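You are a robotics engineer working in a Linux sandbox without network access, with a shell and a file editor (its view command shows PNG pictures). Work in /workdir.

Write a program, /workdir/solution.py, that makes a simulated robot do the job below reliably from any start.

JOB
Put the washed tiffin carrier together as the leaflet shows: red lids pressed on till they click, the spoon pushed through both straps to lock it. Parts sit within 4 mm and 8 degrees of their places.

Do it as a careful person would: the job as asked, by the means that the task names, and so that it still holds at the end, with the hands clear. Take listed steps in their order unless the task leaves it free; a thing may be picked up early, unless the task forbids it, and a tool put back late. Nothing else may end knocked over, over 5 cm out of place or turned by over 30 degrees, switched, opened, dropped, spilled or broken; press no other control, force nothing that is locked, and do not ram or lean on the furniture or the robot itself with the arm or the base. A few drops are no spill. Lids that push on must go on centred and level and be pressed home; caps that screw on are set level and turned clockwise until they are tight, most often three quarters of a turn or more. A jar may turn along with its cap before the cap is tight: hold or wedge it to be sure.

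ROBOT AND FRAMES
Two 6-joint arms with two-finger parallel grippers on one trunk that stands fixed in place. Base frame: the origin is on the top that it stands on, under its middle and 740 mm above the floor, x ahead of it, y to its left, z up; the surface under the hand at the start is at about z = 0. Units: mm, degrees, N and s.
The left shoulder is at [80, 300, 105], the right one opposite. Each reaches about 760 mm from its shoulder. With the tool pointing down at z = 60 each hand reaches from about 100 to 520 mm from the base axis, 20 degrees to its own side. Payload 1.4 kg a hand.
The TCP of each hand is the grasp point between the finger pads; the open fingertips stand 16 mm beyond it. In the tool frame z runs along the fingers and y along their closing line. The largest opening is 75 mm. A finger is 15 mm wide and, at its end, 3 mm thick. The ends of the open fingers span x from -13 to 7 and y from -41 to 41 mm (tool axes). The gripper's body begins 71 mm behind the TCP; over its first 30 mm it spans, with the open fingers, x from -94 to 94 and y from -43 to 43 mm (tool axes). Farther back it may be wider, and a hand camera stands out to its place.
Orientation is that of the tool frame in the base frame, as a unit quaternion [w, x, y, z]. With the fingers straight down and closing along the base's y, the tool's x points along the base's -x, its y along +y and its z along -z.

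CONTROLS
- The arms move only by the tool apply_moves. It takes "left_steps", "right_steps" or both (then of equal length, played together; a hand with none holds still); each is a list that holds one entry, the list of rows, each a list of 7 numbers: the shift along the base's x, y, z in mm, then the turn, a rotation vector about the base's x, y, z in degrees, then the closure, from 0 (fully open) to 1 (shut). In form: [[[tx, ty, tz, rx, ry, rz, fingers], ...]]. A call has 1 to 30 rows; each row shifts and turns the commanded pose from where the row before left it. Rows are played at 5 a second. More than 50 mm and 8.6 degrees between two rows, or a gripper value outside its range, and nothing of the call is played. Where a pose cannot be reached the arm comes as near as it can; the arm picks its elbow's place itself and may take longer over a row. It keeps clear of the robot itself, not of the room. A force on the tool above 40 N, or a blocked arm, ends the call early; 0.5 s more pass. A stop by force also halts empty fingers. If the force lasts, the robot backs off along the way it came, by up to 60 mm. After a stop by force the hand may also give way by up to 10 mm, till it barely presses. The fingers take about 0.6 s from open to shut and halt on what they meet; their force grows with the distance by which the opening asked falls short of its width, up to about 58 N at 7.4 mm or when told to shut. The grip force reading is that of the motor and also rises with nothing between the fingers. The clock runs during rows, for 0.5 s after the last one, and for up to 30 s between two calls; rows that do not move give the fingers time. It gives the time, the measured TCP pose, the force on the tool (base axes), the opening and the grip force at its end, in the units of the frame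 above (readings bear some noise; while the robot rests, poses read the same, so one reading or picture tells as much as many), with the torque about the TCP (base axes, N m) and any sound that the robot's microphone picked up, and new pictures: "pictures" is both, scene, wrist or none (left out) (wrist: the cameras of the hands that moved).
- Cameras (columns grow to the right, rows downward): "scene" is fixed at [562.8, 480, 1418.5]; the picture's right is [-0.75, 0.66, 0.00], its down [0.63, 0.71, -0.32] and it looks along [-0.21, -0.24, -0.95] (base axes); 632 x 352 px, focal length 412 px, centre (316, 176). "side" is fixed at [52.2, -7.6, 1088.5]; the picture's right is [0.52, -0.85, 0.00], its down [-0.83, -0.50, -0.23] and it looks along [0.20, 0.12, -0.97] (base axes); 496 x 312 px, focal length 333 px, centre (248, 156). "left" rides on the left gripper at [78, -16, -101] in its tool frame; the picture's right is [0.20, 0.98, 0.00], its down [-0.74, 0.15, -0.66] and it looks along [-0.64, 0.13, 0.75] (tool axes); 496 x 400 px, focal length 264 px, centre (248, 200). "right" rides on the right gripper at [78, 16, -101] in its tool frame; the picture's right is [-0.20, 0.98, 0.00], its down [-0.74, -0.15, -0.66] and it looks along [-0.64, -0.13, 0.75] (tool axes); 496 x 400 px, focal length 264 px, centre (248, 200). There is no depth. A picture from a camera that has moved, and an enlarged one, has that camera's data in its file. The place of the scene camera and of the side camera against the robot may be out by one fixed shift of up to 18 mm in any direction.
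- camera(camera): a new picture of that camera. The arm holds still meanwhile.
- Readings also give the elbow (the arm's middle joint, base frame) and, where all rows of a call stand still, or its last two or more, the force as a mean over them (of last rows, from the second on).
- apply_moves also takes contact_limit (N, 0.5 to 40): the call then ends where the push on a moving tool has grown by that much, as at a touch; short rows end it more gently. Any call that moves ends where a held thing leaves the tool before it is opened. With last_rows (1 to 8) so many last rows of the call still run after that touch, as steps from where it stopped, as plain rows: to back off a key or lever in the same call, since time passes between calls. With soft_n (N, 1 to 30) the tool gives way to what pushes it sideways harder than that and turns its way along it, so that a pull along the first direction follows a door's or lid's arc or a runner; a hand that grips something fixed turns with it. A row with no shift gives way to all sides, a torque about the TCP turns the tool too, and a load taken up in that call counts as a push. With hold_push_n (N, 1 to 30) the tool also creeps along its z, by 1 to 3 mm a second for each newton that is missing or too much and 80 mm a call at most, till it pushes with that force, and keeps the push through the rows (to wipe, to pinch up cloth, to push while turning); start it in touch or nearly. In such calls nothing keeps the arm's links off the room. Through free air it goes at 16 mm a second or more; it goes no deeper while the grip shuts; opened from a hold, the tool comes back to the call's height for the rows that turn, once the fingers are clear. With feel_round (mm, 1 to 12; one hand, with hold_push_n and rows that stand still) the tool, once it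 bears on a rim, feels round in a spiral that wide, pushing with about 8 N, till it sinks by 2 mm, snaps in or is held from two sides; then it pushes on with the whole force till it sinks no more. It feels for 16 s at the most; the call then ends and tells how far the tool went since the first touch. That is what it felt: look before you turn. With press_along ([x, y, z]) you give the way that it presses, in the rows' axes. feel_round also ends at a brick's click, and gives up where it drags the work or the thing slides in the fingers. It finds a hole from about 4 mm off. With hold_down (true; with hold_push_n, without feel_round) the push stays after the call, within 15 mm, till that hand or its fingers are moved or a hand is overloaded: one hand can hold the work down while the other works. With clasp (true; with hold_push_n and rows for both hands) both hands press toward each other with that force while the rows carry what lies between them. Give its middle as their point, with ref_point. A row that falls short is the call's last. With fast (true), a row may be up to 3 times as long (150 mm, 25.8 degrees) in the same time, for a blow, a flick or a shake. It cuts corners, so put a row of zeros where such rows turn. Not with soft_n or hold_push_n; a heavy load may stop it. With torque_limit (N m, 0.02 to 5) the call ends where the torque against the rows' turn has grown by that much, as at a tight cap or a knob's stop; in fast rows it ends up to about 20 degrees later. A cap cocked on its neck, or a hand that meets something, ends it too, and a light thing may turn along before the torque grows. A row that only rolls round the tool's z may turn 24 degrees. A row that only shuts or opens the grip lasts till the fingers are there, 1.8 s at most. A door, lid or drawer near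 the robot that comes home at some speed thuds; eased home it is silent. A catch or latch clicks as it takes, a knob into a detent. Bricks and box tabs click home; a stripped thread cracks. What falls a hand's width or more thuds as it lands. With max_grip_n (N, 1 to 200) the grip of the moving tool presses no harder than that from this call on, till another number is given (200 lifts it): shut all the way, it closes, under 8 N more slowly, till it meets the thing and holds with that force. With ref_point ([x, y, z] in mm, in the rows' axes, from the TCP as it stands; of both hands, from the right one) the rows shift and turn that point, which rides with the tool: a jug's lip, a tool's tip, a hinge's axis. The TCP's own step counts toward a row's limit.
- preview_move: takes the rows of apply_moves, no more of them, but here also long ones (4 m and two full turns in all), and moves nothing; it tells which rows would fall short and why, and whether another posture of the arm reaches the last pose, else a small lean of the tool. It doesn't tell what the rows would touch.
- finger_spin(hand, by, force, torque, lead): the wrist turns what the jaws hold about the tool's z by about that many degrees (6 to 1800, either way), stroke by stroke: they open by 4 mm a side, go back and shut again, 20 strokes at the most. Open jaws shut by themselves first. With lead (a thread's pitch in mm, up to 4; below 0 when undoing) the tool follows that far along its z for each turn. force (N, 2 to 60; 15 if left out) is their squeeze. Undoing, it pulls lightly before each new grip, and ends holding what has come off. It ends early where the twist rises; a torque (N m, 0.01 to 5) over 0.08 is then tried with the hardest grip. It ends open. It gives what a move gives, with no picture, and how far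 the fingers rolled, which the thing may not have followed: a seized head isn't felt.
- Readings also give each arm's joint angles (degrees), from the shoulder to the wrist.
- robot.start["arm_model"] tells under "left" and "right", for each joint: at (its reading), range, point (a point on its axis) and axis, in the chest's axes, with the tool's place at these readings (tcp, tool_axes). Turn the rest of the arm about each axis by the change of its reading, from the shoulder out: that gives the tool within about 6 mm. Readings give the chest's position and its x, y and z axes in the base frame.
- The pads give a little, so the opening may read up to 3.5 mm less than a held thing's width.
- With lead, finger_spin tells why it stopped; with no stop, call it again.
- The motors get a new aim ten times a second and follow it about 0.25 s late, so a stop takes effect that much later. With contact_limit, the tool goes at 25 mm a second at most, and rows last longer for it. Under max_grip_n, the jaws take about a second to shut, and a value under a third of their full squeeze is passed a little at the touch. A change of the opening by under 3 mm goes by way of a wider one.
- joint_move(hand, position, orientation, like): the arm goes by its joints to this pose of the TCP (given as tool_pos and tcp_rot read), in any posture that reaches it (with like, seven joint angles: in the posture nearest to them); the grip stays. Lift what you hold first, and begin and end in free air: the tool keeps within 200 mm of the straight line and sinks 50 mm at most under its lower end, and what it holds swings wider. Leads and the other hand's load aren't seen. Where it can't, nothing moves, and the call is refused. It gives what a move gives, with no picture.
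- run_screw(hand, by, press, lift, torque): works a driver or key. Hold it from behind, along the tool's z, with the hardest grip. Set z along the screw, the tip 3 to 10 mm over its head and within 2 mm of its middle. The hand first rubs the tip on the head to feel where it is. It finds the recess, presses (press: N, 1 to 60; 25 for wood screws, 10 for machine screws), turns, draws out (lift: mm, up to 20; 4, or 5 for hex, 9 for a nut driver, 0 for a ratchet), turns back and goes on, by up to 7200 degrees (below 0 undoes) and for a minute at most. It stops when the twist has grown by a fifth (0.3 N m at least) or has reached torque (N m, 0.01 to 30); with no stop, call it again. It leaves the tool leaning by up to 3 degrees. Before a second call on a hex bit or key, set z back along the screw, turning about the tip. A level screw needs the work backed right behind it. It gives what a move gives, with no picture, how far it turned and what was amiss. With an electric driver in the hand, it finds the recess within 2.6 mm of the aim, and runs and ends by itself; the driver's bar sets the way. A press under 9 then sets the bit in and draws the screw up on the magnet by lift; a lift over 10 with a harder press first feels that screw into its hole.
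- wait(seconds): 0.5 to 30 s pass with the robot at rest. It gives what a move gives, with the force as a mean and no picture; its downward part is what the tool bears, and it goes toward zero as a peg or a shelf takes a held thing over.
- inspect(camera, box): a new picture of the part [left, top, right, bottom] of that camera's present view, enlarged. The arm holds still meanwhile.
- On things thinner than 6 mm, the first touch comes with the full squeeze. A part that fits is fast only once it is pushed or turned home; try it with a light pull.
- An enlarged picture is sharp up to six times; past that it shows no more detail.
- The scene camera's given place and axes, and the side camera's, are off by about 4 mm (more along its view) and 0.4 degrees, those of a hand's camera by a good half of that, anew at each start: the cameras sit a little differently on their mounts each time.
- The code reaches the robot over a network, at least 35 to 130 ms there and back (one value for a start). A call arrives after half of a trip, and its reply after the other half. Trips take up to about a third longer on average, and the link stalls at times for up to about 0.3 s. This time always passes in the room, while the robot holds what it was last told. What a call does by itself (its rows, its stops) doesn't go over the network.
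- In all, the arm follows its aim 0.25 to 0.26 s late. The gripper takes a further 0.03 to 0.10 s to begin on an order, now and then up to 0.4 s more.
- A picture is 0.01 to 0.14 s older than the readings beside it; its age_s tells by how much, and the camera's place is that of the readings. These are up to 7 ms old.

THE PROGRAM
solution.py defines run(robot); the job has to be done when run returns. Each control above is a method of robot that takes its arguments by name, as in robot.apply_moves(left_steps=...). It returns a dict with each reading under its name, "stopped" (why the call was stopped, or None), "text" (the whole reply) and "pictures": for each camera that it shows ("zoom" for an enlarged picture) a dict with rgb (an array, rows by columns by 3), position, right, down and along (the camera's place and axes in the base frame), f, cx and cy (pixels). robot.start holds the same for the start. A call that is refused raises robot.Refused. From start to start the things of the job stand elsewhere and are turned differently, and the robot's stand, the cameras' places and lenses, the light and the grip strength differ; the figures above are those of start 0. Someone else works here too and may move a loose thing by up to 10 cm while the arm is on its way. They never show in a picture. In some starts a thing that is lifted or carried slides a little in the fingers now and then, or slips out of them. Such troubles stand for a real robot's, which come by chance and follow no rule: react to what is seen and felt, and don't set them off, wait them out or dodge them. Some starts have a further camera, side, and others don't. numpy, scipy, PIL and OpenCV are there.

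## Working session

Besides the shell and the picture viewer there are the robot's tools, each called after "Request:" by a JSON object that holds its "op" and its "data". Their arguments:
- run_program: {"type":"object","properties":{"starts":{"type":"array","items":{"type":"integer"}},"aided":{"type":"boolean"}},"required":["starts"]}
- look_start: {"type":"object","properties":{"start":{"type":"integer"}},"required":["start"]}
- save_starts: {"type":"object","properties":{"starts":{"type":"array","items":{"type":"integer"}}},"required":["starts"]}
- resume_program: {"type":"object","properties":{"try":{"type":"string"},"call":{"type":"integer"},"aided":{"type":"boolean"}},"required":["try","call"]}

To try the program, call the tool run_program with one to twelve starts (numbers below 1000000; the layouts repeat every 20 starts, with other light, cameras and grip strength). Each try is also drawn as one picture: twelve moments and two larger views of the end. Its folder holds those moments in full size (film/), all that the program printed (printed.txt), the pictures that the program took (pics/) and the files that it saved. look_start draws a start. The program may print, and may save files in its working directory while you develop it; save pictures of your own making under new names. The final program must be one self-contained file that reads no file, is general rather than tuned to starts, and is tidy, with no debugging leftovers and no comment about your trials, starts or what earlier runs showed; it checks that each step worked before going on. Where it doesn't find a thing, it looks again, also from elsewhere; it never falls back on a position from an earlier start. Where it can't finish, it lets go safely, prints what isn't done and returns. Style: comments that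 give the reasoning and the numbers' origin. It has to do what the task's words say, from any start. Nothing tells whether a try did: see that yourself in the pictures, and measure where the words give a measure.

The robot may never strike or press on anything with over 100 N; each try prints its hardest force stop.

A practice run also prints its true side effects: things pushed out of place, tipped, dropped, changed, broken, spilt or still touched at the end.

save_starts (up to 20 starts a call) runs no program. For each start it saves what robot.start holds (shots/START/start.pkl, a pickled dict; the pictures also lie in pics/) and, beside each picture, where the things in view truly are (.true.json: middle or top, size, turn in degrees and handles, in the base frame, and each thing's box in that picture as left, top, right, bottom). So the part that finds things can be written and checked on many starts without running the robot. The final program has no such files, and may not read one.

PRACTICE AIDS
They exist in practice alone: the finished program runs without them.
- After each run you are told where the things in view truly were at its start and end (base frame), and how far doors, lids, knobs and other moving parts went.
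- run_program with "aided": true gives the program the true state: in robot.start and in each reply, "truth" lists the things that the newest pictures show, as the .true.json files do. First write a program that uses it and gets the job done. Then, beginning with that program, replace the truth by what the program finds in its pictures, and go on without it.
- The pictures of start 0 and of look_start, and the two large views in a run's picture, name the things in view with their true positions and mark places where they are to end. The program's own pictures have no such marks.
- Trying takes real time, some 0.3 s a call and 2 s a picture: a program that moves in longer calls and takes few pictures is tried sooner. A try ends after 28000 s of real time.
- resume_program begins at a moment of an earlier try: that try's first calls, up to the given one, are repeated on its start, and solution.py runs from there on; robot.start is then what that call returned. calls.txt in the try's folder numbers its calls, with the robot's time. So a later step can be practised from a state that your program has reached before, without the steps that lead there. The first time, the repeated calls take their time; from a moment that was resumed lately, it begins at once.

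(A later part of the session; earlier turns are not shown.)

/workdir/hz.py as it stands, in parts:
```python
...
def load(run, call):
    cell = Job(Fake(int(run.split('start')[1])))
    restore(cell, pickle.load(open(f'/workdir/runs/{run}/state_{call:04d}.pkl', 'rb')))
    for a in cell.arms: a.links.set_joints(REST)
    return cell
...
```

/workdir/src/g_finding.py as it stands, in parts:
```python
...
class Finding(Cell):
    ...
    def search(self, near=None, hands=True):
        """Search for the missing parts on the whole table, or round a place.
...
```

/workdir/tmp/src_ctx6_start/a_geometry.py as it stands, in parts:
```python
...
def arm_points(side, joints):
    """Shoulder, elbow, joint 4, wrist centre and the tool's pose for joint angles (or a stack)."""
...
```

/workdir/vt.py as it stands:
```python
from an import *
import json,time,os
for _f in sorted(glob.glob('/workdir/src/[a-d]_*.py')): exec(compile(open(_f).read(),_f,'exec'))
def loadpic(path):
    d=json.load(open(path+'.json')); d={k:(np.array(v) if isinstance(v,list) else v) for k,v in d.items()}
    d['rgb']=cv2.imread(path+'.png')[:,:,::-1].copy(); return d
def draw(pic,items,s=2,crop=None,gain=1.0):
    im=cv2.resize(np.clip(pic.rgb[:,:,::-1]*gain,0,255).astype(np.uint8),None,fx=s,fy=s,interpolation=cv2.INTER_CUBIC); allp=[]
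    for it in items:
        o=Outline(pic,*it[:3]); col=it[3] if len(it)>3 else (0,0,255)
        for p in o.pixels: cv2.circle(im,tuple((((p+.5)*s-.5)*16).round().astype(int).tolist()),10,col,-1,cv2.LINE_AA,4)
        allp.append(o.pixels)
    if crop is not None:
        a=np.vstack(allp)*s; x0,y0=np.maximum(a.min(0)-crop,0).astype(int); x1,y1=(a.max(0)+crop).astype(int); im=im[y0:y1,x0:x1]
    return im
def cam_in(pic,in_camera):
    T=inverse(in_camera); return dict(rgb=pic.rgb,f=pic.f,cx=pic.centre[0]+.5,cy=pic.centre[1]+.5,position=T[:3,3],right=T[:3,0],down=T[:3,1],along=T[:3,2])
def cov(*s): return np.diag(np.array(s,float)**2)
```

```bash
cd /workdir && cat src/g_finding.py src/i_job.py src/z_debug.py
```

```text
# A find must show some likeness to its kind; more if any small ring or straight edge resembles it.
LIKE = {POT: 0.72, SPOON: 0.78, HANDLE: 0.62}
# Large things are looked for first: a tin's well looks much like a pot, and so does a red lid.
GROUPS = ((YELLOW_TRAY,), (CREAM_TRAY,), (FRAME, TWO_WELL_TIN, GROOVED_TIN, FLAT_LID, KNOB_LID),
          (POT_LID, LONG_DIVIDER, SHORT_DIVIDER, HANDLE), (POT, SPOON))
# Outward turns of an arm, times its bearings (upright, stretched up, folded), in which it may wait for a survey.
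STANDBY = np.array([(-out, *bearing) for out in (0, 45, 90, -30)
                    for bearing in (REST[1:], (-10, 50, -30, 90, 90), (-10, 50, -30, 90, -90), FOLDED[1:])])
FIXTURES = {LONG_DIVIDER: HOLDER, SHORT_DIVIDER: HOLDER, SPOON: RESTS}


def far_or_near(in_camera):
    """The doubt of a thing's pose along the line of sight, from a camera whose height is off by about 12 mm."""
    sight = np.append(unit(inverse(in_camera)[:3, 3]), [0, 0, 0])
    return 12 ** 2 * np.outer(sight, sight)


class Finding(Cell):
    """The cell with its ways to find things of which it doesn't know where they are."""

    def __init__(self, robot):
        super().__init__(robot)
        # The fixed cameras may be out by a shift of up to 18 mm, and by 4 mm and 0.4 degrees more.
        self.posts = {name: self.belief.add(Node(None, lens.frame), 11, 11, 12, 0.4, 0.4, 0.4)
                      for name, lens in self.lenses.items() if name not in SIDE}
        self.missing, self.mirages = [], []

    def floor_at(self, spots):
        """The level of the table or tray at these spots, and how far they are from a tray's rim."""
        inside = np.max([(tray.shape.bounds[1, :2] - np.abs(carry(inverse(tray.pose), spots)[..., :2])).min(axis=-1)
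                         for tray in self.trays], axis=0)
        return TRAY_FLOOR * (inside > 0), np.abs(inside - 2) - 2

    def overlook(self, camera, pictures, area):
        """The plan view from a camera, and a node for the axes of that view."""
        for picture in pictures:
            picture.frame = camera.pose
        view = plan_view(pictures, area)
        return view, Node(camera, inverse(camera.pose) @ view.frame)

    def scan(self, name, spots):
        """A fixed camera's plan view of these spots, from pictures enlarged to nearly a pixel a millimetre."""
        lens, camera = self.snap(name), self.posts[name]
        seen, size = carry(inverse(camera.pose), spots), np.array([lens.width, lens.height])
        pixels, pictures = lens.pixels(seen), [lens]
        pixels = pixels[lens.inside(pixels, 0)]
        if len(pixels):
            tile = size * np.clip(lens.f / np.median(seen[:, 2]) / 0.9, 1 / 6, 1)
            low, high = bounds_of(pixels, 8)
            counts = np.ceil((high - low) / tile / 0.95).astype(int)
            for step in np.ndindex(*counts):
                share = np.where(counts > 1, step / np.maximum(counts - 1, 1), 0.5)
                corner = np.clip(low + (high - low - tile) * share, 0, size - tile)
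                if ((pixels > corner) & (pixels < corner + tile)).all(axis=1).mean() > 0.006:
                    pictures.append(self.snap(name, [*corner, *(corner + tile)]))
        return self.overlook(camera, pictures, bounds_of(spots[:, :2], 20))

    def judge(self, view, camera, kind, place):
        """Fit a thing of this kind near a place, if most of it would show."""
        part, back = Part(kind, None, place), inverse(view.frame)
        if self.in_view(view, camera, part) < 0.55:
            return None
        if kind.circle and kind.period:
            part.local = max((place @ upright(0, 0, 0, yaw) for yaw in range(0, kind.period, 6)),
                             key=lambda turned: Outline(view, kind.shape, back @ turned).lie(view, 2.5))
        doubt = variances(2.5, 2.5, 3 if kind is SPOON else 1, 0.4, 0.4, 3 if kind.period else 0.1) + far_or_near(back @ part.pose)
        return fit_pose(view, kind.shape, back @ part.pose, doubt, self.blockers(camera, part), 600)

    def detect(self, view, camera, kinds):
        """The best finds of these kinds (each as often as it is listed), as kinds and fits.

        Two things can't stand in one place, so the better of two such finds rules the other out.
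        """
        standing = [(part.kind, part.pose) for part in (self.parts if self.room else self.trays) if part.parent is None and part.kind.radius]
        finds = []
        for kind in dict.fromkeys(kinds):
            own, fits = view.only(kind.colour), []
            for place in likely_places(own, kind, TRAY_FLOOR / 2 + (kind is SPOON) * SPOON_REST):
                if self.room:
                    place[2, 3] += self.floor_at(place[:3, 3])[0] - TRAY_FLOOR / 2
                walled = self.room and self.room.solid.distance(carry(place, [30 * UP]))[0] < 10
                refuted = any(other is kind and norm(place[:2, 3] - at.place[:2]) < 20 for other, at in self.mirages)
                if len(fits) < kinds.count(kind) + (11 if kind.circle else 6) and not (
                        walled or refuted or any(overlap(kind, place, *other) for other in standing)):
                    fits += filter(None, [self.judge(own, camera, kind, place)])
            finds += [(kind, fit) for fit in fits if fit.likeness > LIKE.get(kind, 0.56)]
        wanted, result = list(kinds), []
        for kind, fit in sorted(finds, key=lambda find: -find[1].likeness):
            if kind in wanted and not any(overlap(kind, view.frame @ fit.in_camera, *other) for other in standing):
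                wanted.remove(kind)
                standing.append((kind, view.frame @ fit.in_camera))
                result.append((kind, fit))
        return result

    def enter_find(self, part, camera, fit):
        """Believe a part to stand on the table where a fit has it."""
        place = camera.pose @ fit.in_camera
        floor = self.floor_at(place[:3, 3])[0] if self.room else 0.0
        on_rests = part.kind is SPOON
        self.belief.reset(part, None, upright(*place[:2, 3], floor + on_rests * SPOON_REST, yaw_of(place)),
                          100, 100, 5 if on_rests else 0.2, 0.1, 0.1, 30 if part.kind.period else 0.1)
        # Such a small picture tells the direction well, but the distance hardly at all.
        noise = variances(1, 1, 1, 2, 2, 1) + 4 * far_or_near(fit.in_camera)
        self.belief.assume(part, camera, fit.in_camera, np.linalg.solve(np.eye(6) + fit.information @ noise, fit.information))

    def take_in(self, view, camera):
        """Look for the missing parts in a plan view; the trays first, since they tell where the room is."""
        for group in GROUPS:
            kinds = [part.kind for part in self.missing if part.kind in group]
            for kind, fit in self.detect(view, camera, kinds) if self.room or group in GROUPS[:2] else ():
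                part = next(part for part in self.missing if part.kind is kind)
                self.enter_find(part, camera, fit)
                self.missing.remove(part)
                self.hazards = [] if kind is FRAME else self.hazards
                self.parts += [other for other in self.everything if other.rides_on(part) and self.room]
                self.trays += [part] * (not self.room)
                view.frame = camera.pose
                say("found", kind.name, part.place.round(), round(yaw_of(part.pose)), round(fit.likeness, 2))
            if len(self.trays) == 2 and not self.room:
                yellow, cream = self.trays
                yaw = np.mean([wrapped(yaw_of(tray.pose), 90) for tray in self.trays])
                corner = upright(*(yellow.place + cream.place) / 2, yaw) @ pose(-BETWEEN_TRAYS)
                self.room = Part(ROOM, yellow, inverse(yellow.pose) @ corner)

    def stand_by(self, camera, spots, weights):
        """Take the arms to where they hide least of these spots from a camera. Returns which spots show."""
        shown = np.ones(len(spots), bool)
        for arm in self.arms:
            # A held part stays low. Turning outward has to wait till the walls are known.
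            postures = STANDBY[3::4] if arm.held else STANDBY if self.room else STANDBY[:4]
            postures = postures[self.reach_on_the_way(arm).clearance(postures) > ROOMY]
            present, hidden = arm.joints, []
            for joints in (*postures, present):
                arm.links.set_joints(joints)
                hidden.append(Shape(*arm.solids()).hides(spots, camera.place))
            costs = np.array(hidden) @ weights + norm((np.vstack([postures, present]) - present) * MM_PER_DEGREE) / 500
            best = int(np.argmin(costs))
            if best < len(postures):
                self.travel(arm, postures[best])
            shown &= ~hidden[best]
        return shown

    def sweep(self, spot):
        """Look round a spot with the hand camera that gets the best view from above."""
        for arm in sorted(self.arms, key=lambda arm: (bool(arm.held), -arm.side * spot[1])):
            self.rest(self.other(arm))
            views = self.viewpoints(arm, spot, (260, 330, 400), (50, 65, 80))
            if len(views):
                heights = (tool_pose(arm.side, views) @ arm.camera.local)[:, 2, 3]
                self.travel(arm, views[np.argmax(np.minimum(heights, 300) - norm((views - arm.joints) * MM_PER_DEGREE) / 10)])
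                self.pause()
                return self.take_in(*self.overlook(arm.camera, [self.snap(arm.name)] * 2, bounds_of(spot[None, :2], 200)))

    def search(self, near=None, hands=True):
        """Search for the missing parts on the whole table, or round a place.

        Each fixed camera looks twice, the second time at what the arms hid. Then the hands' cameras look.
        """
        spots = np.array([(x, y, 20.0) for x in np.arange(*TABLE[:, 0], 20) for y in np.arange(*TABLE[:, 1], 20)])
        if near is not None:
            spots = spots[norm((spots - near)[:, :2]) < 200]
        likely = np.exp(-(norm((spots - ((330, 0, 0) if near is None else near))[:, :2]) / (520 if near is None else 130)) ** 4)
        for name, camera in self.posts.items():
            weights = likely
            for _ in range(3 if near is None else 2):
                if self.missing and weights.max() > 0.3:
                    weights = np.where(self.stand_by(camera, spots, weights), 0.1 * weights, weights)
                    self.take_in(*self.scan(name, spots))
        if hands and self.room:
            likely = likely * (self.room.solid.distance(spots) > 15)
            while self.missing and likely.max() > 0.5:
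                spot = spots[np.argmax(likely)]
                likely = likely * (norm(spots - spot) > (150 if near is None else 95))
                self.sweep(spot)

    def survey(self, kinds):
        """Find the room and all the things in it."""
        self.missing = [self.belief.add(Part(kind, None, np.eye(4)), *np.zeros(6)) for kind in kinds]
        self.everything = self.missing + [self.belief.add(Part(FIXTURES[part.kind], part, np.eye(4)), *np.zeros(6))
                                          for part in self.missing if part.kind in FIXTURES]
        for arm in self.arms:
            self.rest(arm)
        self.search(hands=False)
        if not self.room:
            raise Trouble("the trays aren't seen")

    def leave_fixtures(self, part):
        for other in self.everything:
            if other.parent is part and other.kind in FIXTURES.values():
                self.belief.hand_over(other, None)

    def refind(self, part):
        """Search for a part that isn't where it was believed to be; what stands on it has gone with it."""
        for arm in self.arms:
            self.rest(arm)
        self.leave_fixtures(part)
        self.belief.hand_over(part, None)
        if not part.confirmed:
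            self.mirages.append((part.kind, Node(self.room, inverse(self.room.pose) @ part.pose)))
        if part.kind is FRAME:  # it is tall, and may be anywhere within 10 cm
            self.hazards = [Placed(Hull(corners((-150, 150), (-150, 150), (0, STRAP_TOP))), upright(*part.place))]
        self.parts = [other for other in self.parts if not other.rides_on(part)]
        self.missing.append(part)
        self.search(part.place)

    def known(self, kind):
        """The parts of a kind that stand on the table, after a search if none is known."""
        for attempt in range(3):
            parts = [part for part in self.parts if part.kind is kind and part.parent is None]
            if parts:
                return parts
            if attempt:
                self.mirages = []  # a close look may have been wrong to rule a place out
            if attempt < 2:
                self.search()
        raise Missing(f"the {kind.name} isn't found")

# ======================================================================================
# The job
# ======================================================================================

THINGS = (YELLOW_TRAY, CREAM_TRAY, FRAME, TWO_WELL_TIN, TWO_WELL_TIN, GROOVED_TIN, *[POT] * 4, *[POT_LID] * 4,
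          LONG_DIVIDER, SHORT_DIVIDER, FLAT_LID, KNOB_LID, HANDLE, SPOON)


class Job(Handling):
    def clear_hands(self):
        """Open the empty hands that are down among the things, and raise them."""
        for arm in self.arms:
            if arm.tool.place[2] < 260:
                if not arm.held and arm.opening < arm.width + 1:
                    self.set_opening(arm, arm.width + LET_GO)
                self.withdraw(arm, 40)

    def persist(self, step, *arguments):
        """Do a step; if something goes amiss, find out how things stand now and do it again."""
        trouble = None
        for attempt in range(8):
            try:
                if trouble:
                    self.clear_hands()
                    if isinstance(trouble, Lost):
                        self.refind(trouble.part)
                    elif attempt % 2 == 0:
                        self.put_down()
                return step(*arguments)
            except Trouble as error:
                trouble = error
                say("TROUBLE", error)
        raise trouble

    def put_down(self):
        """Stand a held part on the table, so that it can be taken anew."""
        for arm in self.arms:
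            if arm.held:
                part = arm.held
                yaws = range(0, part.kind.period, 45) if part.kind.period else [0]
                seats = (self.table_seat(part.kind, upright(*spot, yaw)) for spot in self.free_spots(part)[::3] for yaw in yaws)
                seat = next((seat for seat in seats if self.rate_seat(arm, seat, inverse(part.local)[None]).max() > 0), None)
                if seat is None:
                    raise Trouble(f"there is no place to put the {part.kind.name} down")
                self.place(arm, seat)

    def put(self, seat):
        def step():
            if seat.base.footing in self.missing:
                self.known(FRAME)
            arm = next((arm for arm in self.arms if arm.held), None) or self.fetch(seat, self.known(seat.kind))
            part = arm.held
            self.place(arm, seat)
            return part

        return self.persist(step)

    def put_tier(self, kind, below, frame):
        step = 4.0 if below is frame else below.kind.height - TIN_FOOT
        level = below.place[2] + step
        gates = (STRAP_TOP - level - (kind.height - 14), 6) if kind is not KNOB_LID else (6,)
        return self.put(Seat(kind, below, (0, 0, step), gates, 1.5, STRAP_TOP + 10 - level, frame))

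    def fill(self, tin):
        pots = [self.put(Seat(POT, tin, (0, side * WELL, TIN_FLOOR), (3,), 2.2, 65)) for side in BOTH]
        for pot in pots:
            self.put(Seat(POT_LID, pot, (0, 0, POT_HEIGHT - POT_LID_SKIRT), (8,), 1.2))

    def learn_arm(self, arm):
        frame = self.known(FRAME)[0]
        self.rest(self.other(arm))
        self.calibrate(arm, frame)
        return frame

    def assemble(self):
        self.survey(THINGS)
        for arm in self.arms:
            frame = self.persist(self.learn_arm, arm)
        tin = self.put_tier(TWO_WELL_TIN, frame, frame)
        self.fill(tin)
        deep = self.put_tier(GROOVED_TIN, tin, frame)
        self.put(Seat(LONG_DIVIDER, deep, (0, 0, TIN_FLOOR), (28,), 0.7, 75, early=10))
        self.put(Seat(SHORT_DIVIDER, deep, (0, 0, TIN_FLOOR), (28, 3), 0.7, 75, yaw=90))
        self.put(Seat(FLAT_LID, deep, (0, 0, TIN_FLOOR + DIVIDER_HEIGHT), (26, 3), 1.9, 80))
        tin = self.put_tier(TWO_WELL_TIN, deep, frame)
        self.fill(tin)
        lid = self.put_tier(KNOB_LID, tin, frame)
        self.put(Seat(HANDLE, frame, (0, 0, 163), (22, 3), 1.6, 40))

# ---------------- development only ----------------
import pickle, time, sys, traceback
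np.set_printoptions(suppress=True, linewidth=200, precision=2)
LOG = open('log.txt', 'w'); STATE = dict(n=0, t=0.0, pic=0)
def say(*a): print(f"[{STATE['n']} {STATE['t']:.0f}s]", *a, file=LOG, flush=True)
class Spy:
    def __init__(s, r): s.r = r; s.start = r.start; s.Refused = r.Refused; s.truth = r.start.get('truth')
    def __getattr__(s, name):
        def call(**k):
            STATE['n'] += 1; reply = getattr(s.r, name)(**k); STATE['t'] = reply.get('time_s', STATE['t'])
            if reply.get('truth'): s.truth = reply['truth']
            odd = {a: b for a, b in reply.items() if b is not None and not (a.startswith(('left_', 'right_', 'chest')) or a in ('text', 'time_s', 'pictures', 'truth') or 'joints allow' in a or 'times; it' in a or a in ('taken', 'head pan, tilt', 'stops so far'))}
            if odd: say('  reply', str(odd)[:300])
            return reply
        return call
_snap = Cell.snap
def snap(self, name, box=None):
    p = _snap(self, name, box); p.n = STATE['n']; p.name = name; STATE['pic'] += 1; p.pic = STATE['pic']; return p
Cell.snap = snap
_see = Cell.see
def see(self, picture, camera, part, *a, **k):
    guess = self.belief.relative(part, camera)[0]; doubt = self.belief.doubt(part, camera); blockers = self.blockers(camera, part); before = part.local
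    t = time.process_time(); global fit_pose; fits = []; plain = fit_pose
    def spy(*a, **k): f = plain(*a, **k); fits.append(f); return f
    fit_pose = spy
    try: fit = _see(self, picture, camera, part, *a, **k)
    finally: fit_pose = plain
    f = fit or max((f for f in fits if f), key=lambda f: f.score, default=None); n = getattr(picture, 'n', 0)
    say(f"  see {n} {part.kind.name}:", 'OK' if fit else 'NO', *[f and f"{f.support:.2f}/{f.surprise:.0f}/{f.count}" for f in fits], f and step_between(guess, f.in_camera).round(1), 'sd', np.sqrt(np.diag(doubt))[:3].round(1))
    STATE.setdefault('sees', []).append(dict(n=n, pic=getattr(picture, 'pic', 0), cam=getattr(picture, 'name', None), joints={a.name: a.joints for a in self.arms}, part=self.parts.index(part) if part in self.parts else -1, pose=part.pose, info=f and f.information, kind=part.kind.name, guess=guess, doubt=doubt, found=f and f.in_camera, ok=bool(fit), f=picture.f, centre=picture.centre, blockers=[(describe(s), T) for s, T in blockers], guessed=Outline(picture, part.shape, guess, blockers).pixels.astype(np.float32), pixels=f and Outline(picture, part.shape, f.in_camera, blockers).pixels.astype(np.float32), matched=f and f.matched))
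    with open('sees.pkl', 'ab') as out: pickle.dump(STATE['sees'].pop(), out)
    return fit
Cell.see = see
def shapes_by_name():
    d = {k: v.shape for k, v in globals().items() if isinstance(v, Kind)}
    d.update({f'F{s}': FINGERS[s] for s in BOTH}); d.update({f'P{s}': PALMS[s] for s in BOTH}); d['RAIL'] = RAIL; return d
def describe(s):
    if isinstance(s, Placed): return next((k for k, v in shapes_by_name().items() if v is s.inner), None), s.frame
    return ('rod', s.a, s.b, s.radius) if isinstance(s, Rod) else (None, None)
_glide = Cell.glide
def glide(self, arm, tool, point=(0, 0, 0), *a, **k):
    r = _glide(self, arm, tool, point, *a, **k); s, t = arm.miss(tool, point)
    say(f"    glide {arm.name[0]} z={carry(tool, point)[2]:.1f} miss", s.round(1), round(norm(t), 1), 'F', arm.force.round(0), r or ''); return r
Cell.glide = glide
def show_truth(cell, part):
    for x in cell.robot.truth or ():
        if norm(np.array(x['centre'][:2]) - part.place[:2]) < 12 and abs(x['foot_top_z'][0] - part.place[2]) < 8: say('   truth', x['name'], x['centre'], x['yaw'], x['tilt'], x['foot_top_z'], 'belief', part.place, round(yaw_of(part.pose), 1))
def traced(cls, name):
    plain = getattr(cls, name)
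    def call(self, arm, *a, **k):
        say(name.upper(), arm.name, getattr(getattr(a[0], 'kind', None), 'name', '') if a else ''); part = arm.held
        r = plain(self, arm, *a, **k)
        if name == 'place': show_truth(self, part)
        if name == 'pick': say('   width', arm.width)
        return r
    setattr(cls, name, call)
for _n in ('pick', 'place'): traced(Handling, _n)
def save_state(cell, tag):
    with open(f'state_{STATE["n"]:04d}.pkl', 'wb') as out: pickle.dump(dump(cell), out)
def dump(cell):
    nodes = cell.belief.nodes; ix = lambda n: None if n is None else nodes.index(n)
    return dict(cov=cell.belief.covariance, nodes=[(type(n).__name__, getattr(getattr(n, 'kind', None), 'name', None), ix(n.parent), n.local, getattr(n, 'errors', None), getattr(n, 'home', None)) for n in nodes],
                parts=[ix(p) for p in cell.parts], trays=[ix(p) for p in cell.trays], missing=[ix(p) for p in cell.missing], room=cell.room.local,
                arms=[(a.aim, a.sag, a.opening, ix(a.held)) for a in cell.arms])
def restore(cell, d):
    kinds = {v.name: v for v in globals().values() if isinstance(v, Kind)}; nodes = cell.belief.nodes
    while len(nodes) < len(d['nodes']) and d['nodes'][len(nodes)][1] is None: cell.posts['side'] = cell.belief.add(Node(None, np.eye(4)), *np.zeros(6))
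    cell.everything = [cell.belief.add(Part(kinds[k], None, np.eye(4)), *np.zeros(6)) for _, k, *_ in d['nodes'][len(nodes):]]
    for n, (_, _, parent, local, errors, home) in zip(nodes, d['nodes']):
        if errors is not None: n.errors, n.home = errors, home; n.set_joints(n.joints)
        else: n.parent, n.local = None if parent is None else nodes[parent], local
    cell.belief.covariance = d['cov']; cell.parts, cell.trays, cell.missing = ([nodes[k] for k in d[key]] for key in ('parts', 'trays', 'missing')); cell.room = Part(ROOM, cell.trays[0], d['room'])
    for a, (aim, sag, opening, held) in zip(cell.arms, d['arms']): a.aim, a.sag, a.opening, a.held = aim, sag, opening, None if held is None else nodes[held]
_put = Job.put
def put(self, seat):
    save_state(self, seat.kind.name); say('PUT', seat.kind.name, 'cpu', round(time.process_time())); return _put(self, seat)
Job.put = put
```

```bash
cd /workdir && cat src/h_handling.py; cat e12.py; cat hz.py; cat lg.sh; cat vs.py
```

```text
# ======================================================================================
# Picking parts up and setting them down
# ======================================================================================

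HOVER = 60.0  # from this far above a part, the hand's camera sees all of it
SPARE, LET_GO = 14.0, 6.0  # the opening beyond a part's width, to take it and to leave it
AMPLE = 8.0  # more clearance than this is no better
GUARD = 18.0  # N; ends a move at a touch, and is more than the joints' friction shows
BORNE = 6.0  # N; with this much more force a part is known to rest on something
# How far a part may have shifted unseen (sigmas in its own axes): pushed along the table, turned
# as the pads close on it, or slid in the fingers.
PUSHED, BRUSHED = (8, 8, 0, 0, 0, 8), (1.5, 1.5, 0, 0, 0, 1.5)
PINCHED, SLID = (1.5, 1.5, 0.3, 1, 1, 3), (4, 4, 4, 7, 7, 7)


def levelled(frame):
    return upright(*frame[:3, 3], yaw_of(frame))


def coming_down(frames, low, high):
    """For each pose, some poses straight above it."""
    heights = np.linspace(low, high, max(3, int((high - low) / 20) + 1))
    return np.stack([shifted(frames, height * UP) for height in heights], axis=-3)


class Seat:
    """The place of a part: at `offset` in the axes of `base`, and turned by `yaw` against `guide`.

    The part comes down from `rise` above it. At the heights in `gates` it enters something tight,
    with `room` to either side. It is let go `early` above the seat.
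    """

    def __init__(self, kind, base, offset, gates, room, rise=HOVER, guide=None, yaw=0.0, early=0.0):
        self.kind, self.base, self.offset, self.guide, self.yaw = kind, base, offset, guide or base, yaw
        self.gates, self.room, self.rise, self.early = gates, room, rise, early

    @property
    def pose(self):
        return upright(*carry(levelled(self.base.pose), self.offset), yaw_of(self.guide.pose) + self.yaw)

    def ways(self):
        """The part's poses on each way in, and what each way costs."""
        return coming_down(self.pose @ self.kind.turns, self.early, self.rise), np.zeros(len(self.kind.turns))

    def misfit(self, part):
        """How far a part is from the seat: sideways, in height, in lean and in turn."""
        shift = part.place - self.pose[:3, 3]
        turn = wrapped(yaw_of(part.pose) - yaw_of(self.pose), part.kind.period) if part.kind.period else 0.0
        return norm(shift[:2]), shift[2], lean_of(part.pose), abs(turn)

    def holds(self, part):
        aside, height, lean, turn = self.misfit(part)
        return aside < 3.3 and abs(height) < 2.5 and lean < 4 and turn < 5


class Handling(Finding):
    """The cell with its ways to take and leave parts."""

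    def rate(self, arm, ways, grips, opening, without=()):
        """For each way of a part and each grip, the ease with which an arm follows."""
        tools = ways[:, None] @ grips[:, None]
        return self.reach(arm, opening, without, alone=True).ease(tools.reshape(-1, *tools.shape[2:])).reshape(tools.shape[:2])

    def rate_pick(self, arm, part, at=None):
        """Ease for each turn and grip. The fingertips may come close to the floor, so they are rated a little higher."""
        ways = coming_down(levelled(part.pose if at is None else at) @ part.kind.turns, 5, HOVER)
        return self.rate(arm, ways, part.kind.grips, part.kind.width + SPARE, [part])

    def rate_seat(self, arm, seat, grips, without=()):
        ways, costs = seat.ways()
        return self.rate(arm, ways, grips, seat.kind.width + LET_GO, without) - costs[:, None]

    def look(self, arm, part, play, loose=None):
        return self.see(self.photograph(arm, part), arm.camera, part, play, loose)

    def look_at_stack(self, arm, picture, top, play):
        """Update what a picture shows of a part and of those under it. Tells if any of them was seen."""
        shown = [part for part in top.lineage[::-1] if self.in_view(picture, arm.camera, part) > 0.15]
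        return any([self.see(picture, arm.camera, part, play, top.footing) for part in shown])

    def check_base(self, arm, base, near):
        """Make sure where a stack stands. A tilted hand's camera doesn't see what is right below it."""
        for view in self.views_of(arm, base, near)[:9:4]:
            self.travel(arm, view)
            if self.look_at_stack(arm, self.photograph(arm, *base.lineage), base, PUSHED):
                return
        raise Lost(base.footing)

    def look_at_seat(self, arm, seat):
        """Update the held part and what it goes onto, from one picture."""
        part = arm.held
        picture = self.photograph(arm, part, *([] if seat.base is self.room else [seat.base]))
        if not self.see(picture, arm.camera, part, SLID):
            raise Trouble(f"the {part.kind.name} isn't seen in the hand")
        if seat.base is not self.room:
            self.look_at_stack(arm, picture, seat.base, BRUSHED)

    def slide(self, arm, tool, start, end, point=(0, 0, 0), way=UP, stride=25.0):
        """Move along a line through a tool pose, from one distance to another, correcting as it goes."""
        for distance in np.linspace(start, end, int(abs(end - start) / stride + 0.999) + 1)[1:]:
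            if self.glide(arm, shifted(tool, distance * way), point, contact_limit=GUARD):
                return False
        return True

    def withdraw(self, arm, height):
        """Rise straight up, as far toward this height above the present place as the arm reaches."""
        here = arm.tool.pose
        heights = np.arange(0, height + 5, 5.0)
        within = joint_room(arm.joints_to(np.array([shifted(here, h * UP) for h in heights]))) > 1
        top = heights[max(np.argmin(np.append(within, False)) - 1, 0)]
        for step in np.linspace(0, top, int(top / 40) + 2)[1:]:
            ended = self.glide(arm, shifted(here, step * UP))
            if ended:
                raise Trouble(f"the {arm.name} hand was stopped as it rose: {ended}")

    def pick(self, arm, part, grip):
        """Take a part; `grip` is the tool's pose in the part's axes."""
        def tool(height=0.0):
            return shifted(levelled(part.pose) @ grip, height * UP)

        self.rest(self.other(arm))
        self.travel(arm, arm.joints_to(tool(HOVER)))
        self.set_opening(arm, part.kind.width + SPARE)
        # Just above the part the fingers can't touch it yet, whatever the first look got wrong.
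        above = part.kind.height - carry(grip, FINGER_END)[:, 2].min() + 8
        for height, lower in ((HOVER, above), (above, 3)):
            if not self.look(arm, part, PUSHED, part.footing):
                raise Lost(part)
            self.settle(arm, tool(height), 2.5 if height == HOVER else 1.0)
            if not self.slide(arm, tool(), height, lower, stride=15):
                raise Trouble(f"the fingers met something on their way to the {part.kind.name}")
        self.settle(arm, tool(), 1.0, tries=3)
        self.set_opening(arm, 0)
        if not part.kind.fills(arm.width):
            raise Trouble(f"the fingers closed to {arm.width:.1f} mm on the {part.kind.name}")
        self.leave_fixtures(part)
        self.belief.hand_over(part, arm.tool)
        self.belief.loosen(part, *PINCHED)
        arm.held = part
        self.withdraw(arm, HOVER)

    def creep(self, arm, tool, start, end, point, slack, way=UP):
        """Move the held part on in short steps. Tells if something bore it or stood in its way."""
        free = min(max(arm.force @ way, 2.0), 5.0)  # the joints' friction
        for distance in np.linspace(start, end, int(np.ceil((start - end) / 2.2)) + 1)[1:]:
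            goal = shifted(tool, distance * way)
            if self.glide(arm, goal, point, slack) or (arm.force @ way > free + BORNE and arm.miss(goal, point)[0] @ way < -1):
                return True
        return False

    def press(self, arm, force):
        """Push straight down, by aiming ever deeper, till the force is reached."""
        for _ in range(8):
            if arm.force[2] > force or self.play(arm, [joints_for(arm.side, shifted(tool_pose(arm.side, arm.aim), -1.5 * UP))]):
                return

    def enter(self, arm, seat, tool, gate):
        """Bring the held part from just above a gate through it; after the last one, down to its seat."""
        part, point = arm.held, arm.held.local[:3, 3]
        slack = 0.3 if seat.room < 1 else 0.5
        last = gate < seat.early + 10
        for attempt in range(8):
            self.look_at_seat(arm, seat)
            # If it catches again and again, the pictures are a little off: feel round that place.
            aside = rotation((0, 0, 137.5 * attempt)) @ (0.5 * seat.room * np.sqrt(max(attempt - 1, 0)), 0, 0)
            self.settle(arm, shifted(tool(gate + 3), aside), max(seat.room / 2, 0.5), point, slack)
            self.heard = ""
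            borne = self.creep(arm, shifted(tool(), aside), gate + 3, seat.early - 4 if last else gate - 5, point, slack)
            if not borne and not last:
                return gate - 5
            if part.kind is POT_LID:
                self.press(arm, 14 if "snap" in self.heard else 24)
            self.look_at_seat(arm, seat)
            _, height, lean, _ = seat.misfit(part)
            say("   enter", gate, attempt, borne, np.array(seat.misfit(part)), self.heard.strip())
            if "snap" in self.heard if part.kind is POT_LID else last and height < seat.early + 1.6 and lean < 2.5:
                return height
            self.glide(arm, tool(gate + 3), point)
        raise Trouble(f"the {part.kind.name} doesn't go into its place")

    def let_go(self, arm, base):
        part = arm.held
        self.belief.hand_over(part, None if base is self.room else base)
        arm.held = None
        self.set_opening(arm, max(arm.width, part.kind.width) + LET_GO)

    def place(self, arm, seat):
        """Bring the held part down to its seat and leave it there."""
        part = arm.held
        if not self.look(arm, part, SLID):
            raise Trouble(f"the {part.kind.name} isn't seen in the hand")
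        eases = self.rate_seat(arm, seat, inverse(part.local)[None])[:, 0]
        if not np.isfinite(eases.max()):
            raise Trouble(f"the {part.kind.name} sits badly in the hand")
        turn = part.kind.turns[np.argmax(eases)]

        def tool(height=0.0):
            return shifted(seat.pose @ turn @ inverse(part.local), height * UP)

        self.rest(self.other(arm))
        if seat.base is not self.room:
            self.check_base(arm, seat.base, arm.joints_to(tool(seat.rise)))
        self.travel(arm, arm.joints_to(tool(seat.rise)))
        self.look_at_seat(arm, seat)
        height = seat.rise
        self.settle(arm, tool(height), 2.0, part.local[:3, 3])
        for gate in seat.gates:
            if not self.slide(arm, tool(), height, gate + 3, part.local[:3, 3]):
                raise Trouble(f"the {part.kind.name} met something on its way down")
            height = self.enter(arm, seat, tool, gate)
        if seat.early:
            self.slide(arm, tool(), height, seat.early, part.local[:3, 3], stride=7)
        elif arm.force[2] > BORNE:
            self.glide(arm, arm.tool.pose)  # takes the load off, or the hand would drop as it opens
        self.let_go(arm, seat.base)
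        self.belief.reset(part, part.parent, seat.pose @ turn if part.parent is None else inverse(seat.base.pose) @ seat.pose @ turn,
                          seat.room / 2, seat.room / 2, 0.4, 0.3, 0.3, 1.0)
        self.withdraw(arm, min(seat.rise, HOVER))
        say("   after", bool(self.look(arm, part, SLID)), np.array(seat.misfit(part)))
        self.withdraw(arm, seat.rise - min(seat.rise, HOVER))

    # ---- choosing

    def free_spots(self, part):
        """Level places with room round them, the best first."""
        spots = np.array([(x, y, 0.0) for x in range(130, 520, 20) for y in range(-260, 261, 20)])
        spots[:, 2], from_rim = self.floor_at(spots)
        reach = part.kind.radius + 6
        level = from_rim > reach
        others = [other.solid for other in self.parts if other is not part]
        gaps = np.min([solid.distance(spots + height * UP) for height in (4, 25)
                       for solid in others + self.stand + [Placed(self.room.shape.solids[0], self.room.pose)]], axis=0) - reach
        worth = np.minimum(gaps, 70) - norm(spots[:, :2] - (280, 0)) / 6
        return spots[[k for k in np.argsort(-worth) if level[k] and gaps[k] > 12]]

    def table_seat(self, kind, place):
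        in_room = inverse(self.room.pose) @ place
        return Seat(kind, self.room, in_room[:3, 3], (3,), 4.0, yaw=yaw_of(in_room))

    def relay(self, part, taker, wanted):
        """Stand a part where `taker` can get the grip that it wants (a worth for each grip)."""
        kind, best = part.kind, (-np.inf,)
        picks = {arm: self.rate_pick(arm, part) for arm in self.arms}
        yaws = range(0, kind.period, 30) if kind.period else [0]
        for count, (spot, yaw) in enumerate(itertools.product(self.free_spots(part)[::2], yaws)):
            at = upright(*spot, yaw)
            loss = (np.minimum(self.rate_pick(taker, part, at).max(axis=0) - AMPLE, 0) + wanted).max() - wanted.max()
            for giver in self.arms if loss > -3 else ():
                eases = np.minimum(self.rate_pick(giver, part, at).max(axis=0), picks[giver].max(axis=0))
                worths = np.minimum(eases, AMPLE) - kind.costs + loss
                if worths.max() > best[0]:
                    best = (worths.max(), giver, int(np.argmax(worths)), at)
            if best[0] > AMPLE - 2 - count / 10:
                break
        if len(best) == 1:
            raise Trouble(f"no hand can take the {kind.name}")
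        _, giver, grip, at = best
        say("relay", kind.name, giver.name, best[0], at[:3, 3], yaw_of(at), count)
        self.pick(giver, part, kind.turns[np.argmax(picks[giver][:, grip])] @ kind.grips[grip])
        self.place(giver, self.table_seat(kind, at))

    def fetch(self, seat, parts):
        """Take one of these parts with a hand and a grip that can also bring it to the seat."""
        kind = seat.kind
        for relays in range(3):
            wanted = {arm: np.minimum(self.rate_seat(arm, seat, kind.grips, parts if len(parts) == 1 else ()).max(axis=0), AMPLE)
                      - kind.costs for arm in self.arms}
            taker = max(self.arms, key=lambda arm: wanted[arm].max())
            if not np.isfinite(wanted[taker].max()):
                raise Trouble(f"no hand can bring the {kind.name} to its place")
            choices = []
            for part, arm in itertools.product(parts, self.arms):
                picks = self.rate_pick(arm, part)
                worths = np.minimum(wanted[arm], picks.max(axis=0) - kind.costs)
                grip = int(np.argmax(worths))
                turn = int(np.argmax(picks[:, grip]))
                choices.append((worths[grip] + picks[turn, grip] / 100, picks.max(), part, arm, kind.turns[turn] @ kind.grips[grip]))
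            worth, _, part, arm, grip = max(choices, key=lambda choice: choice[0])
            say("fetch", kind.name, arm.name, "worth", worth, "wanted", taker.name, wanted[taker].max(), part.place, "tilt", 180 - lean_of(grip))
            if worth > min(wanted[taker].max() - 1, 3) or (relays and np.isfinite(worth)):
                return self.pick(arm, part, grip) or arm
            self.relay(max(choices, key=lambda choice: choice[1])[2], taker, wanted[taker])
        raise Trouble(f"no good hold on the {kind.name}")
def run(robot):
    cell = Job(Spy(robot)); out = []
    try:
        cell.survey(THINGS); rng = np.random.default_rng(int(abs(robot.start['left_tool_pos'][0]) * 100))
        cell.parts = []
        for arm in cell.arms: cell.rest(arm)
        for k in range(260):
            arm = cell.arms[k % 2]; reach = cell.reach_on_the_way(arm)
            while True:
                spot = (rng.uniform(-60, 420), rng.uniform(-480, 480), rng.uniform(30, 260))
                q = joints_for(arm.side, shifted(hand_turn(rng.uniform(0, 360), rng.uniform(-20, 50)), spot))
                if joint_room(q) > 2 and 6 < reach.clearance(q[None])[0] < (29 if k % 4 < 2 else 99): break
            qs = np.linspace(arm.aim, q, 31); tools = tool_pose(arm.side, qs)
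            turns = rotation_vector(tools[1:, :3, :3] @ np.swapaxes(tools[:-1, :3, :3], 1, 2))
            rows = [[*s, 0.0] for s in np.hstack([np.diff(tools[:, :3, 3], axis=0), turns]).round(4).tolist()]
            try: r = robot.preview_move(**{f'{arm.name}_steps': [rows]})
            except robot.Refused as e: r = dict(text=str(e))
            out.append((arm.side, qs, reach.clearance(qs), r['text']))
    except Exception: say(traceback.format_exc()); print(traceback.format_exc()[-300:])
    pickle.dump(out, open('probe.pkl', 'wb'))
# offline harness: from hz import *; cell = load('017_start0', 435)
import glob, pickle, os
_cwd = os.getcwd(); os.makedirs('/workdir/tmp/h', exist_ok=True); os.chdir('/workdir/tmp/h')
exec(''.join(open(f).read() for f in sorted(glob.glob('/workdir/src/[a-z]_*.py'))), globals())
os.chdir(_cwd)
def say(*a): print(*a)
class Fake:
    Refused = Exception; truth = None
    def __init__(s, n): s.start = pickle.load(open(f'/workdir/shots/{n % 20}/start.pkl', 'rb'))
def load(run, call):
    cell = Job(Fake(int(run.split('start')[1])))
    restore(cell, pickle.load(open(f'/workdir/runs/{run}/state_{call:04d}.pkl', 'rb')))
    for a in cell.arms: a.links.set_joints(REST)
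    return cell
def part_of(cell, kind, k=0): return [p for p in cell.parts if p.kind is kind][k]
#!/bin/bash
# lg.sh run [from call] [to call] : compact log
d=$(ls -d /workdir/runs/$1* | head -1)
awk -v a=${2:-0} -v b=${3:-99999} '{n=substr($1,2)+0; if ($1 ~ /^\[/ && n>=a && n<=b) print}' $d/log.txt | sed -E -e 's/  */ /g' -e 's/\[ /[/g' -e 's/ \]/]/g' -e 's/^\[([0-9]*) [0-9]*s\]/\1/' -e 's/(\.[0-9]{2})[0-9]{3,}/\1/g' | cut -c1-${W:-170}
# vs.py run n1 n2 ... : draw the logged fits (green matched, red unmatched; blue = guess when no fit) -> tmp/a.png
import sys,glob,pickle,cv2,numpy as np,os
from mont import mont
d=glob.glob(f'/workdir/runs/{sys.argv[1]}*')[0]; f=open(d+'/sees.pkl','rb'); R=[]
while True:
    try: R.append(pickle.load(f))
    except EOFError: break
files=[p for p in sorted(glob.glob(d+'/pics/*.png'),key=lambda p:int(os.path.basename(p).split('_')[0])) if not os.path.basename(p).startswith('000')]
s=float(os.environ.get('S',1.5)); ims=[]
for n in map(int,sys.argv[2:]):
    rs=[r for r in R if r['n']==n]
    if not rs: continue
    im=cv2.resize(cv2.imread(files[rs[0]['pic']-1]),None,fx=s,fy=s,interpolation=cv2.INTER_CUBIC)
    for r in rs if not os.environ.get('RAW') else ():
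        if r['pixels'] is not None:
            for p,m in zip(r['pixels'],r['matched']): cv2.circle(im,tuple((((p+.5)*s-.5)*16).round().astype(int).tolist()),9,(0,255,0) if m>.5 else (0,0,255),-1,cv2.LINE_AA,4)
        if not r['ok']:
            for p in r['guessed']: cv2.circle(im,tuple((((p+.5)*s-.5)*16).round().astype(int).tolist()),9,(255,128,0),-1,cv2.LINE_AA,4)
    cv2.putText(im,str(n),(3,14),0,.5,(0,255,255)); ims.append(im)
if os.path.exists('/workdir/tmp/a.png'): os.remove('/workdir/tmp/a.png')
mont('/workdir/tmp/a.png',ims,min(int(os.environ.get('C',2)),len(ims)))
```

```bash
cd /workdir && cat > tmp/pr.py <<'EOF'
import pickle, re, collections, numpy as np
np.set_printoptions(suppress=True, linewidth=200, precision=1)
R=[]
for s in (3,7): R+=pickle.load(open(f'runs/019_start{s}/probe.pkl','rb'))
print(len(R))
c=collections.Counter(re.sub(r'[-\d.]+','N',r[3])[:260] for r in R)
for k,v in c.most_common(14): print(v,k)
EOF
python3 tmp/pr.py
```

```text
520
509 every row is in reach
1 right hand would fall short: row N, N, N, N, N (row N: the arm would meet the other arm; short by N mm and N degrees; no clear posture reaches the last pose from here; it does with the tool turned by [N, N, N] degrees about the base axes)
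1 left hand would fall short: row N, N, N, N, N, N, N, N, N (row N: the arm would meet the robot's body; short by N mm and N degrees; another posture of the arm reaches the last pose)
1 right hand would fall short: row N, N, N, N, N, N, N, N, N (row N: the arm would meet the robot's body; short by N mm and N degrees; another posture of the arm reaches the last pose)
1 left hand would fall short: row N (row N: the arm would meet the robot's body; short by N mm and N degrees; no clear posture reaches the last pose from here)
1 left hand would fall short: row N, N, N (row N: the arm would meet the other arm; short by N mm and N degrees; another posture of the arm reaches the last pose)
1 left hand would fall short: row N, N, N, N, N, N, N, N (row N: the arm would meet the robot's body; short by N mm and N degrees; another posture of the arm reaches the last pose)
1 right hand would fall short: row N, N, N, N (row N: the arm would meet the robot's body; short by N mm and N degrees; another posture of the arm reaches the last pose)
1 right hand would fall short: row N, N, N, N, N, N, N, N (row N: the arm would meet the robot's body; short by N mm and N degrees; another posture of the arm reaches the last pose)
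1 right hand would fall short: row N, N (row N: the arm would meet the other arm; short by N mm and N degrees; another posture of the arm reaches the last pose)
1 left hand would fall short: row N, N, N (row N: the arm would meet the other arm; short by N mm and N degrees; no clear posture reaches the last pose from here; it does with the tool turned by [N, N, N] degrees about the base axes)
1 right hand would fall short: row N, N (row N: the arm would meet the robot's body; short by N mm and N degrees; another posture of the arm reaches the last pose)
```

```bash
cd /workdir && cat > tmp/pr.py <<'EOF'
from hz import *
import re
R=[]
for s in (3,7): R+=pickle.load(open(f'runs/019_start{s}/probe.pkl','rb'))
for side,qs,cl,t in R:
    if 'every row' in t: continue
    rows=[int(x) for x in re.search(r'row ([\d, ]+) \(',t).group(1).split(',')]
    k=rows[0]
    why=re.search(r'would meet ([^;]*);',t).group(1)
    sh,el,kn,wr,T=arm_points(side,qs[k])
    print(side,why,rows,'q',qs[k].round(),'my clear',cl[max(k-1,0):k+2].round(),'min',cl.min().round(),'tcp',T[:3,3].round(),'wr',wr.round(),'el',el.round())
EOF
python3 tmp/pr.py; grep -h "robot's body\|other arm" runs/017*/log.txt | cut -c1-250 | head
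```

```text
-1 the other arm [26, 27, 28, 29, 30] q [ 85.  46.  33.  66.  68. -42.] my clear [ -2. -28. -58.] min -58.0 tcp [ 73. 249. 174.] wr [102. 181. 329.] el [ 78. -90. 287.]
1 the robot's body [22, 23, 24, 25, 26, 27, 28, 29, 30] q [107. -31. 124.  42. 112.  43.] my clear [-12. -24. -21.] min -24.0 tcp [ 12.  23. 185.] wr [  6. 122. 325.] el [ 93. 409. 332.]
-1 the robot's body [22, 23, 24, 25, 26, 27, 28, 29, 30] q [ 93.  -9. 111.  45.  93. -68.] my clear [ -0. -21. -28.] min -38.0 tcp [ 89.  47. 162.] wr [ 44. -29. 309.] el [  61. -320.  366.]
1 the robot's body [30] q [ 98.  37.  78.  56. 139.  78.] my clear [26.  7.] min 7.0 tcp [  94. -160.   53.] wr [  -1. -134.  194.] el [ 35. 123. 316.]
1 the other arm [28, 29, 30] q [ 90.  34.  53.  64.  64. -45.] my clear [ -7. -12.   6.] min -12.0 tcp [  18. -197.  171.] wr [  61. -145.  330.] el [ 60. 132. 324.]
1 the robot's body [23, 24, 25, 26, 27, 28, 29, 30] q [102. -22. 114.  61.  83. -78.] my clear [-15. -29. -16.] min -29.0 tcp [ 29.  31. 178.] wr [ 20. 103. 334.] el [ 76. 378. 350.]
-1 the robot's body [27, 28, 29, 30] q [104. -21. 110.  61.  95.  12.] my clear [-19. -31. -26.] min -31.0 tcp [  4. -51. 190.] wr [  12. -100.  355.] el [  78. -373.  351.]
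-1 the robot's body [23, 24, 25, 26, 27, 28, 29, 30] q [ 99.  -3.  96.  60.  95. -61.] my clear [-19. -41. -41.] min -47.0 tcp [ 59.  45. 197.] wr [ 15. -18. 351.] el [  59. -295.  369.]
-1 the other arm [28, 29] q [ 92.  35.  61.  60.  78. -33.] my clear [-10. -13.   6.] min -13.0 tcp [ 29. 185. 121.] wr [ 41. 151. 289.] el [  53. -129.  321.]
1 the other arm [28, 29, 30] q [ 90.  39.  45.  68.  69. -41.] my clear [-15. -26. -11.] min -26.0 tcp [  26. -206.  171.] wr [  59. -157.  332.] el [ 60. 115. 311.]
-1 the robot's body [29, 30] q [ 94.  37.  70.  58.  82. -35.] my clear [-6. 10. 12.] min -6.0 tcp [ 27. 158.  58.] wr [ 26. 149. 230.] el [  47. -121.  315.]
[432 727s]   reply {'right hand out of reach, approached as far as the arm can': "row 15 (row 15: the arm would meet the robot's body; short by 15.0 mm and 2.0 degrees)"}
[435 730s]   reply {'right hand out of reach, approached as far as the arm can': "row 1 (row 1: the arm would meet the robot's body; short by 7.0 mm and 2.0 degrees)"}
[589 993s]   reply {'right hand out of reach, approached as far as the arm can': "row 12 (row 12: the arm would meet the robot's body; short by 22.0 mm and 4.0 degrees)"}
```

```bash
cd /workdir && grep -l "robot's body" runs/017*/log.txt; for r in runs/017_start*; do grep -n "^ *43[125]\b\|^ *58[89]\b" $r/calls.txt | cut -c1-300 | head -0; done; sed -n 1,12p runs/017_start3/calls.txt | cut -c1-300; ./lg.sh 017_start3 425 440 | grep -v glide; ./lg.sh 017_start3 583 595 | grep -v glide; ls runs/017_start3
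```

```text
runs/017_start3/log.txt
1 4.8 s apply_moves
2 9.5 s apply_moves
3 13.6 s apply_moves
4 13.8 s camera
5 13.9 s inspect
6 14.0 s inspect
7 14.3 s inspect
8 14.4 s inspect
9 14.6 s inspect
10 14.7 s inspect
11 14.8 s inspect
12 14.9 s inspect
432 reply {'right hand out of reach, approached as far as the arm can': "row 15 (row 15: the arm would meet the robot's body; short by 15.0 mm and 2.0 degrees)"}
432 TROUBLE the right arm was stopped on its way: right hand out of reach, approached as far as the arm can
432 PLACE left two-well tin
434 see 434 two-well tin: OK 0.84/5/293 0.85/0/291 [-0.1 -0. 0.1 -0.1 -0.2 -0.1] sd [0.3 0.2 0.2]
435 reply {'right hand out of reach, approached as far as the arm can': "row 1 (row 1: the arm would meet the robot's body; short by 7.0 mm and 2.0 degrees)"}
435 TROUBLE the right arm was stopped on its way: right hand out of reach, approached as far as the arm can
589 reply {'right hand out of reach, approached as far as the arm can': "row 12 (row 12: the arm would meet the robot's body; short by 22.0 mm and 4.0 degrees)"}
589 TROUBLE the right arm was stopped on its way: right hand out of reach, approached as far as the arm can
592 PLACE left two-well tin
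594 see 594 two-well tin: OK 0.79/8/290 0.81/0/288 [-0.1 0.1 0.2 0. -0.2 -0.1] sd [0.2 0.2 0.2]
calls.txt
film
film.png
log.txt
pics
printed.txt
sees.pkl
solution.py
state_0034.pkl
```

```bash
cd /workdir && cp -r src tmp/src_ctx7_start && grep -h "PUT" runs/017_start0/log.txt | cut -c1-100; cat ed.py; cat e9.py; cat tmp/sp.py | head -40; tail -5 runs/017_start0/printed.txt | cut -c1-300
```

```text
[85 96s] PUT two-well tin cpu 16
[157 187s] PUT pot cpu 19
[203 243s] PUT pot cpu 23
[247 299s] PUT red lid cpu 27
[316 382s] PUT red lid cpu 32
[369 450s] PUT deep tin cpu 36
[435 538s] PUT long divider cpu 40
    save_state(self, seat.kind.name); say('PUT', seat.kind.name, 'cpu', round(time.process_time()));
def sub(f,a,b,n=1):
    f='/workdir/src/'+f; s=open(f).read(); assert s.count(a)>=1,(f,a); open(f,'w').write(s.replace(a,b) if n==0 else s.replace(a,b,n))
def between(f,a,b,new):
    f='/workdir/src/'+f; s=open(f).read(); i=s.index(a); j=s.index(b,i+1) if b else len(s); open(f,'w').write(s[:i]+new+s[j:])
def run(robot):
    cell = Job(Spy(robot))
    try: cell.assemble()
    except Exception: say(traceback.format_exc()); print(traceback.format_exc()[-300:])
import sys; sys.path.insert(0,'/workdir')
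from vt import *
def room(frame,side,gx,tilt,roll,pitch,heading=180):
    g=pinch(gx,0,-6.5,heading,tilt); out=[]
    for tip in (82,66,0,-66,-88):   # where the tip is along the frame's x
        S=frame@pose((tip,0,167.5))@pose(turn=(0,-pitch,0))@pose(turn=(roll,0,0))@pose((100.5,0,0))
        out.append(joint_room(joints_for(side,S@g)))
    return np.array(out)
for name,f in (('B',(300,0,-90)),('B7',(282,1,-89)),('A',(350,150,-90)),('3',(229,152,3)),('5',(304,150,-5)),('12',(392,146,0))):
  for flip in (0,180):
    F=upright(f[0],f[1],0,f[2]+flip)
    for side in (-1,1):
      for heading in (180,0):
        line=''
        for gx in (82,55,20):
          for rolls in ((0,),(-7,7)):
            n=5 if gx>80 else 3
            r,t,ro=max((room(F,side,gx,t,ro,0,heading)[:n].min(),t,ro) for t in range(-20,65,5) for ro in rolls)
            if r>-3: line+=f' x{gx} roll{ro} t{t}: {r:.0f} |'
        if line and not (name[0]=='B' and flip): print(name,flip,'LR'[side<0],heading,line)
    r = plain(self, arm, *a, **k)
  File "solution.py", line 2067, in place
    raise Trouble(f"the {part.kind.name} sits badly in the hand")
<run_path>.Trouble: the long divider sits badly in the hand
```

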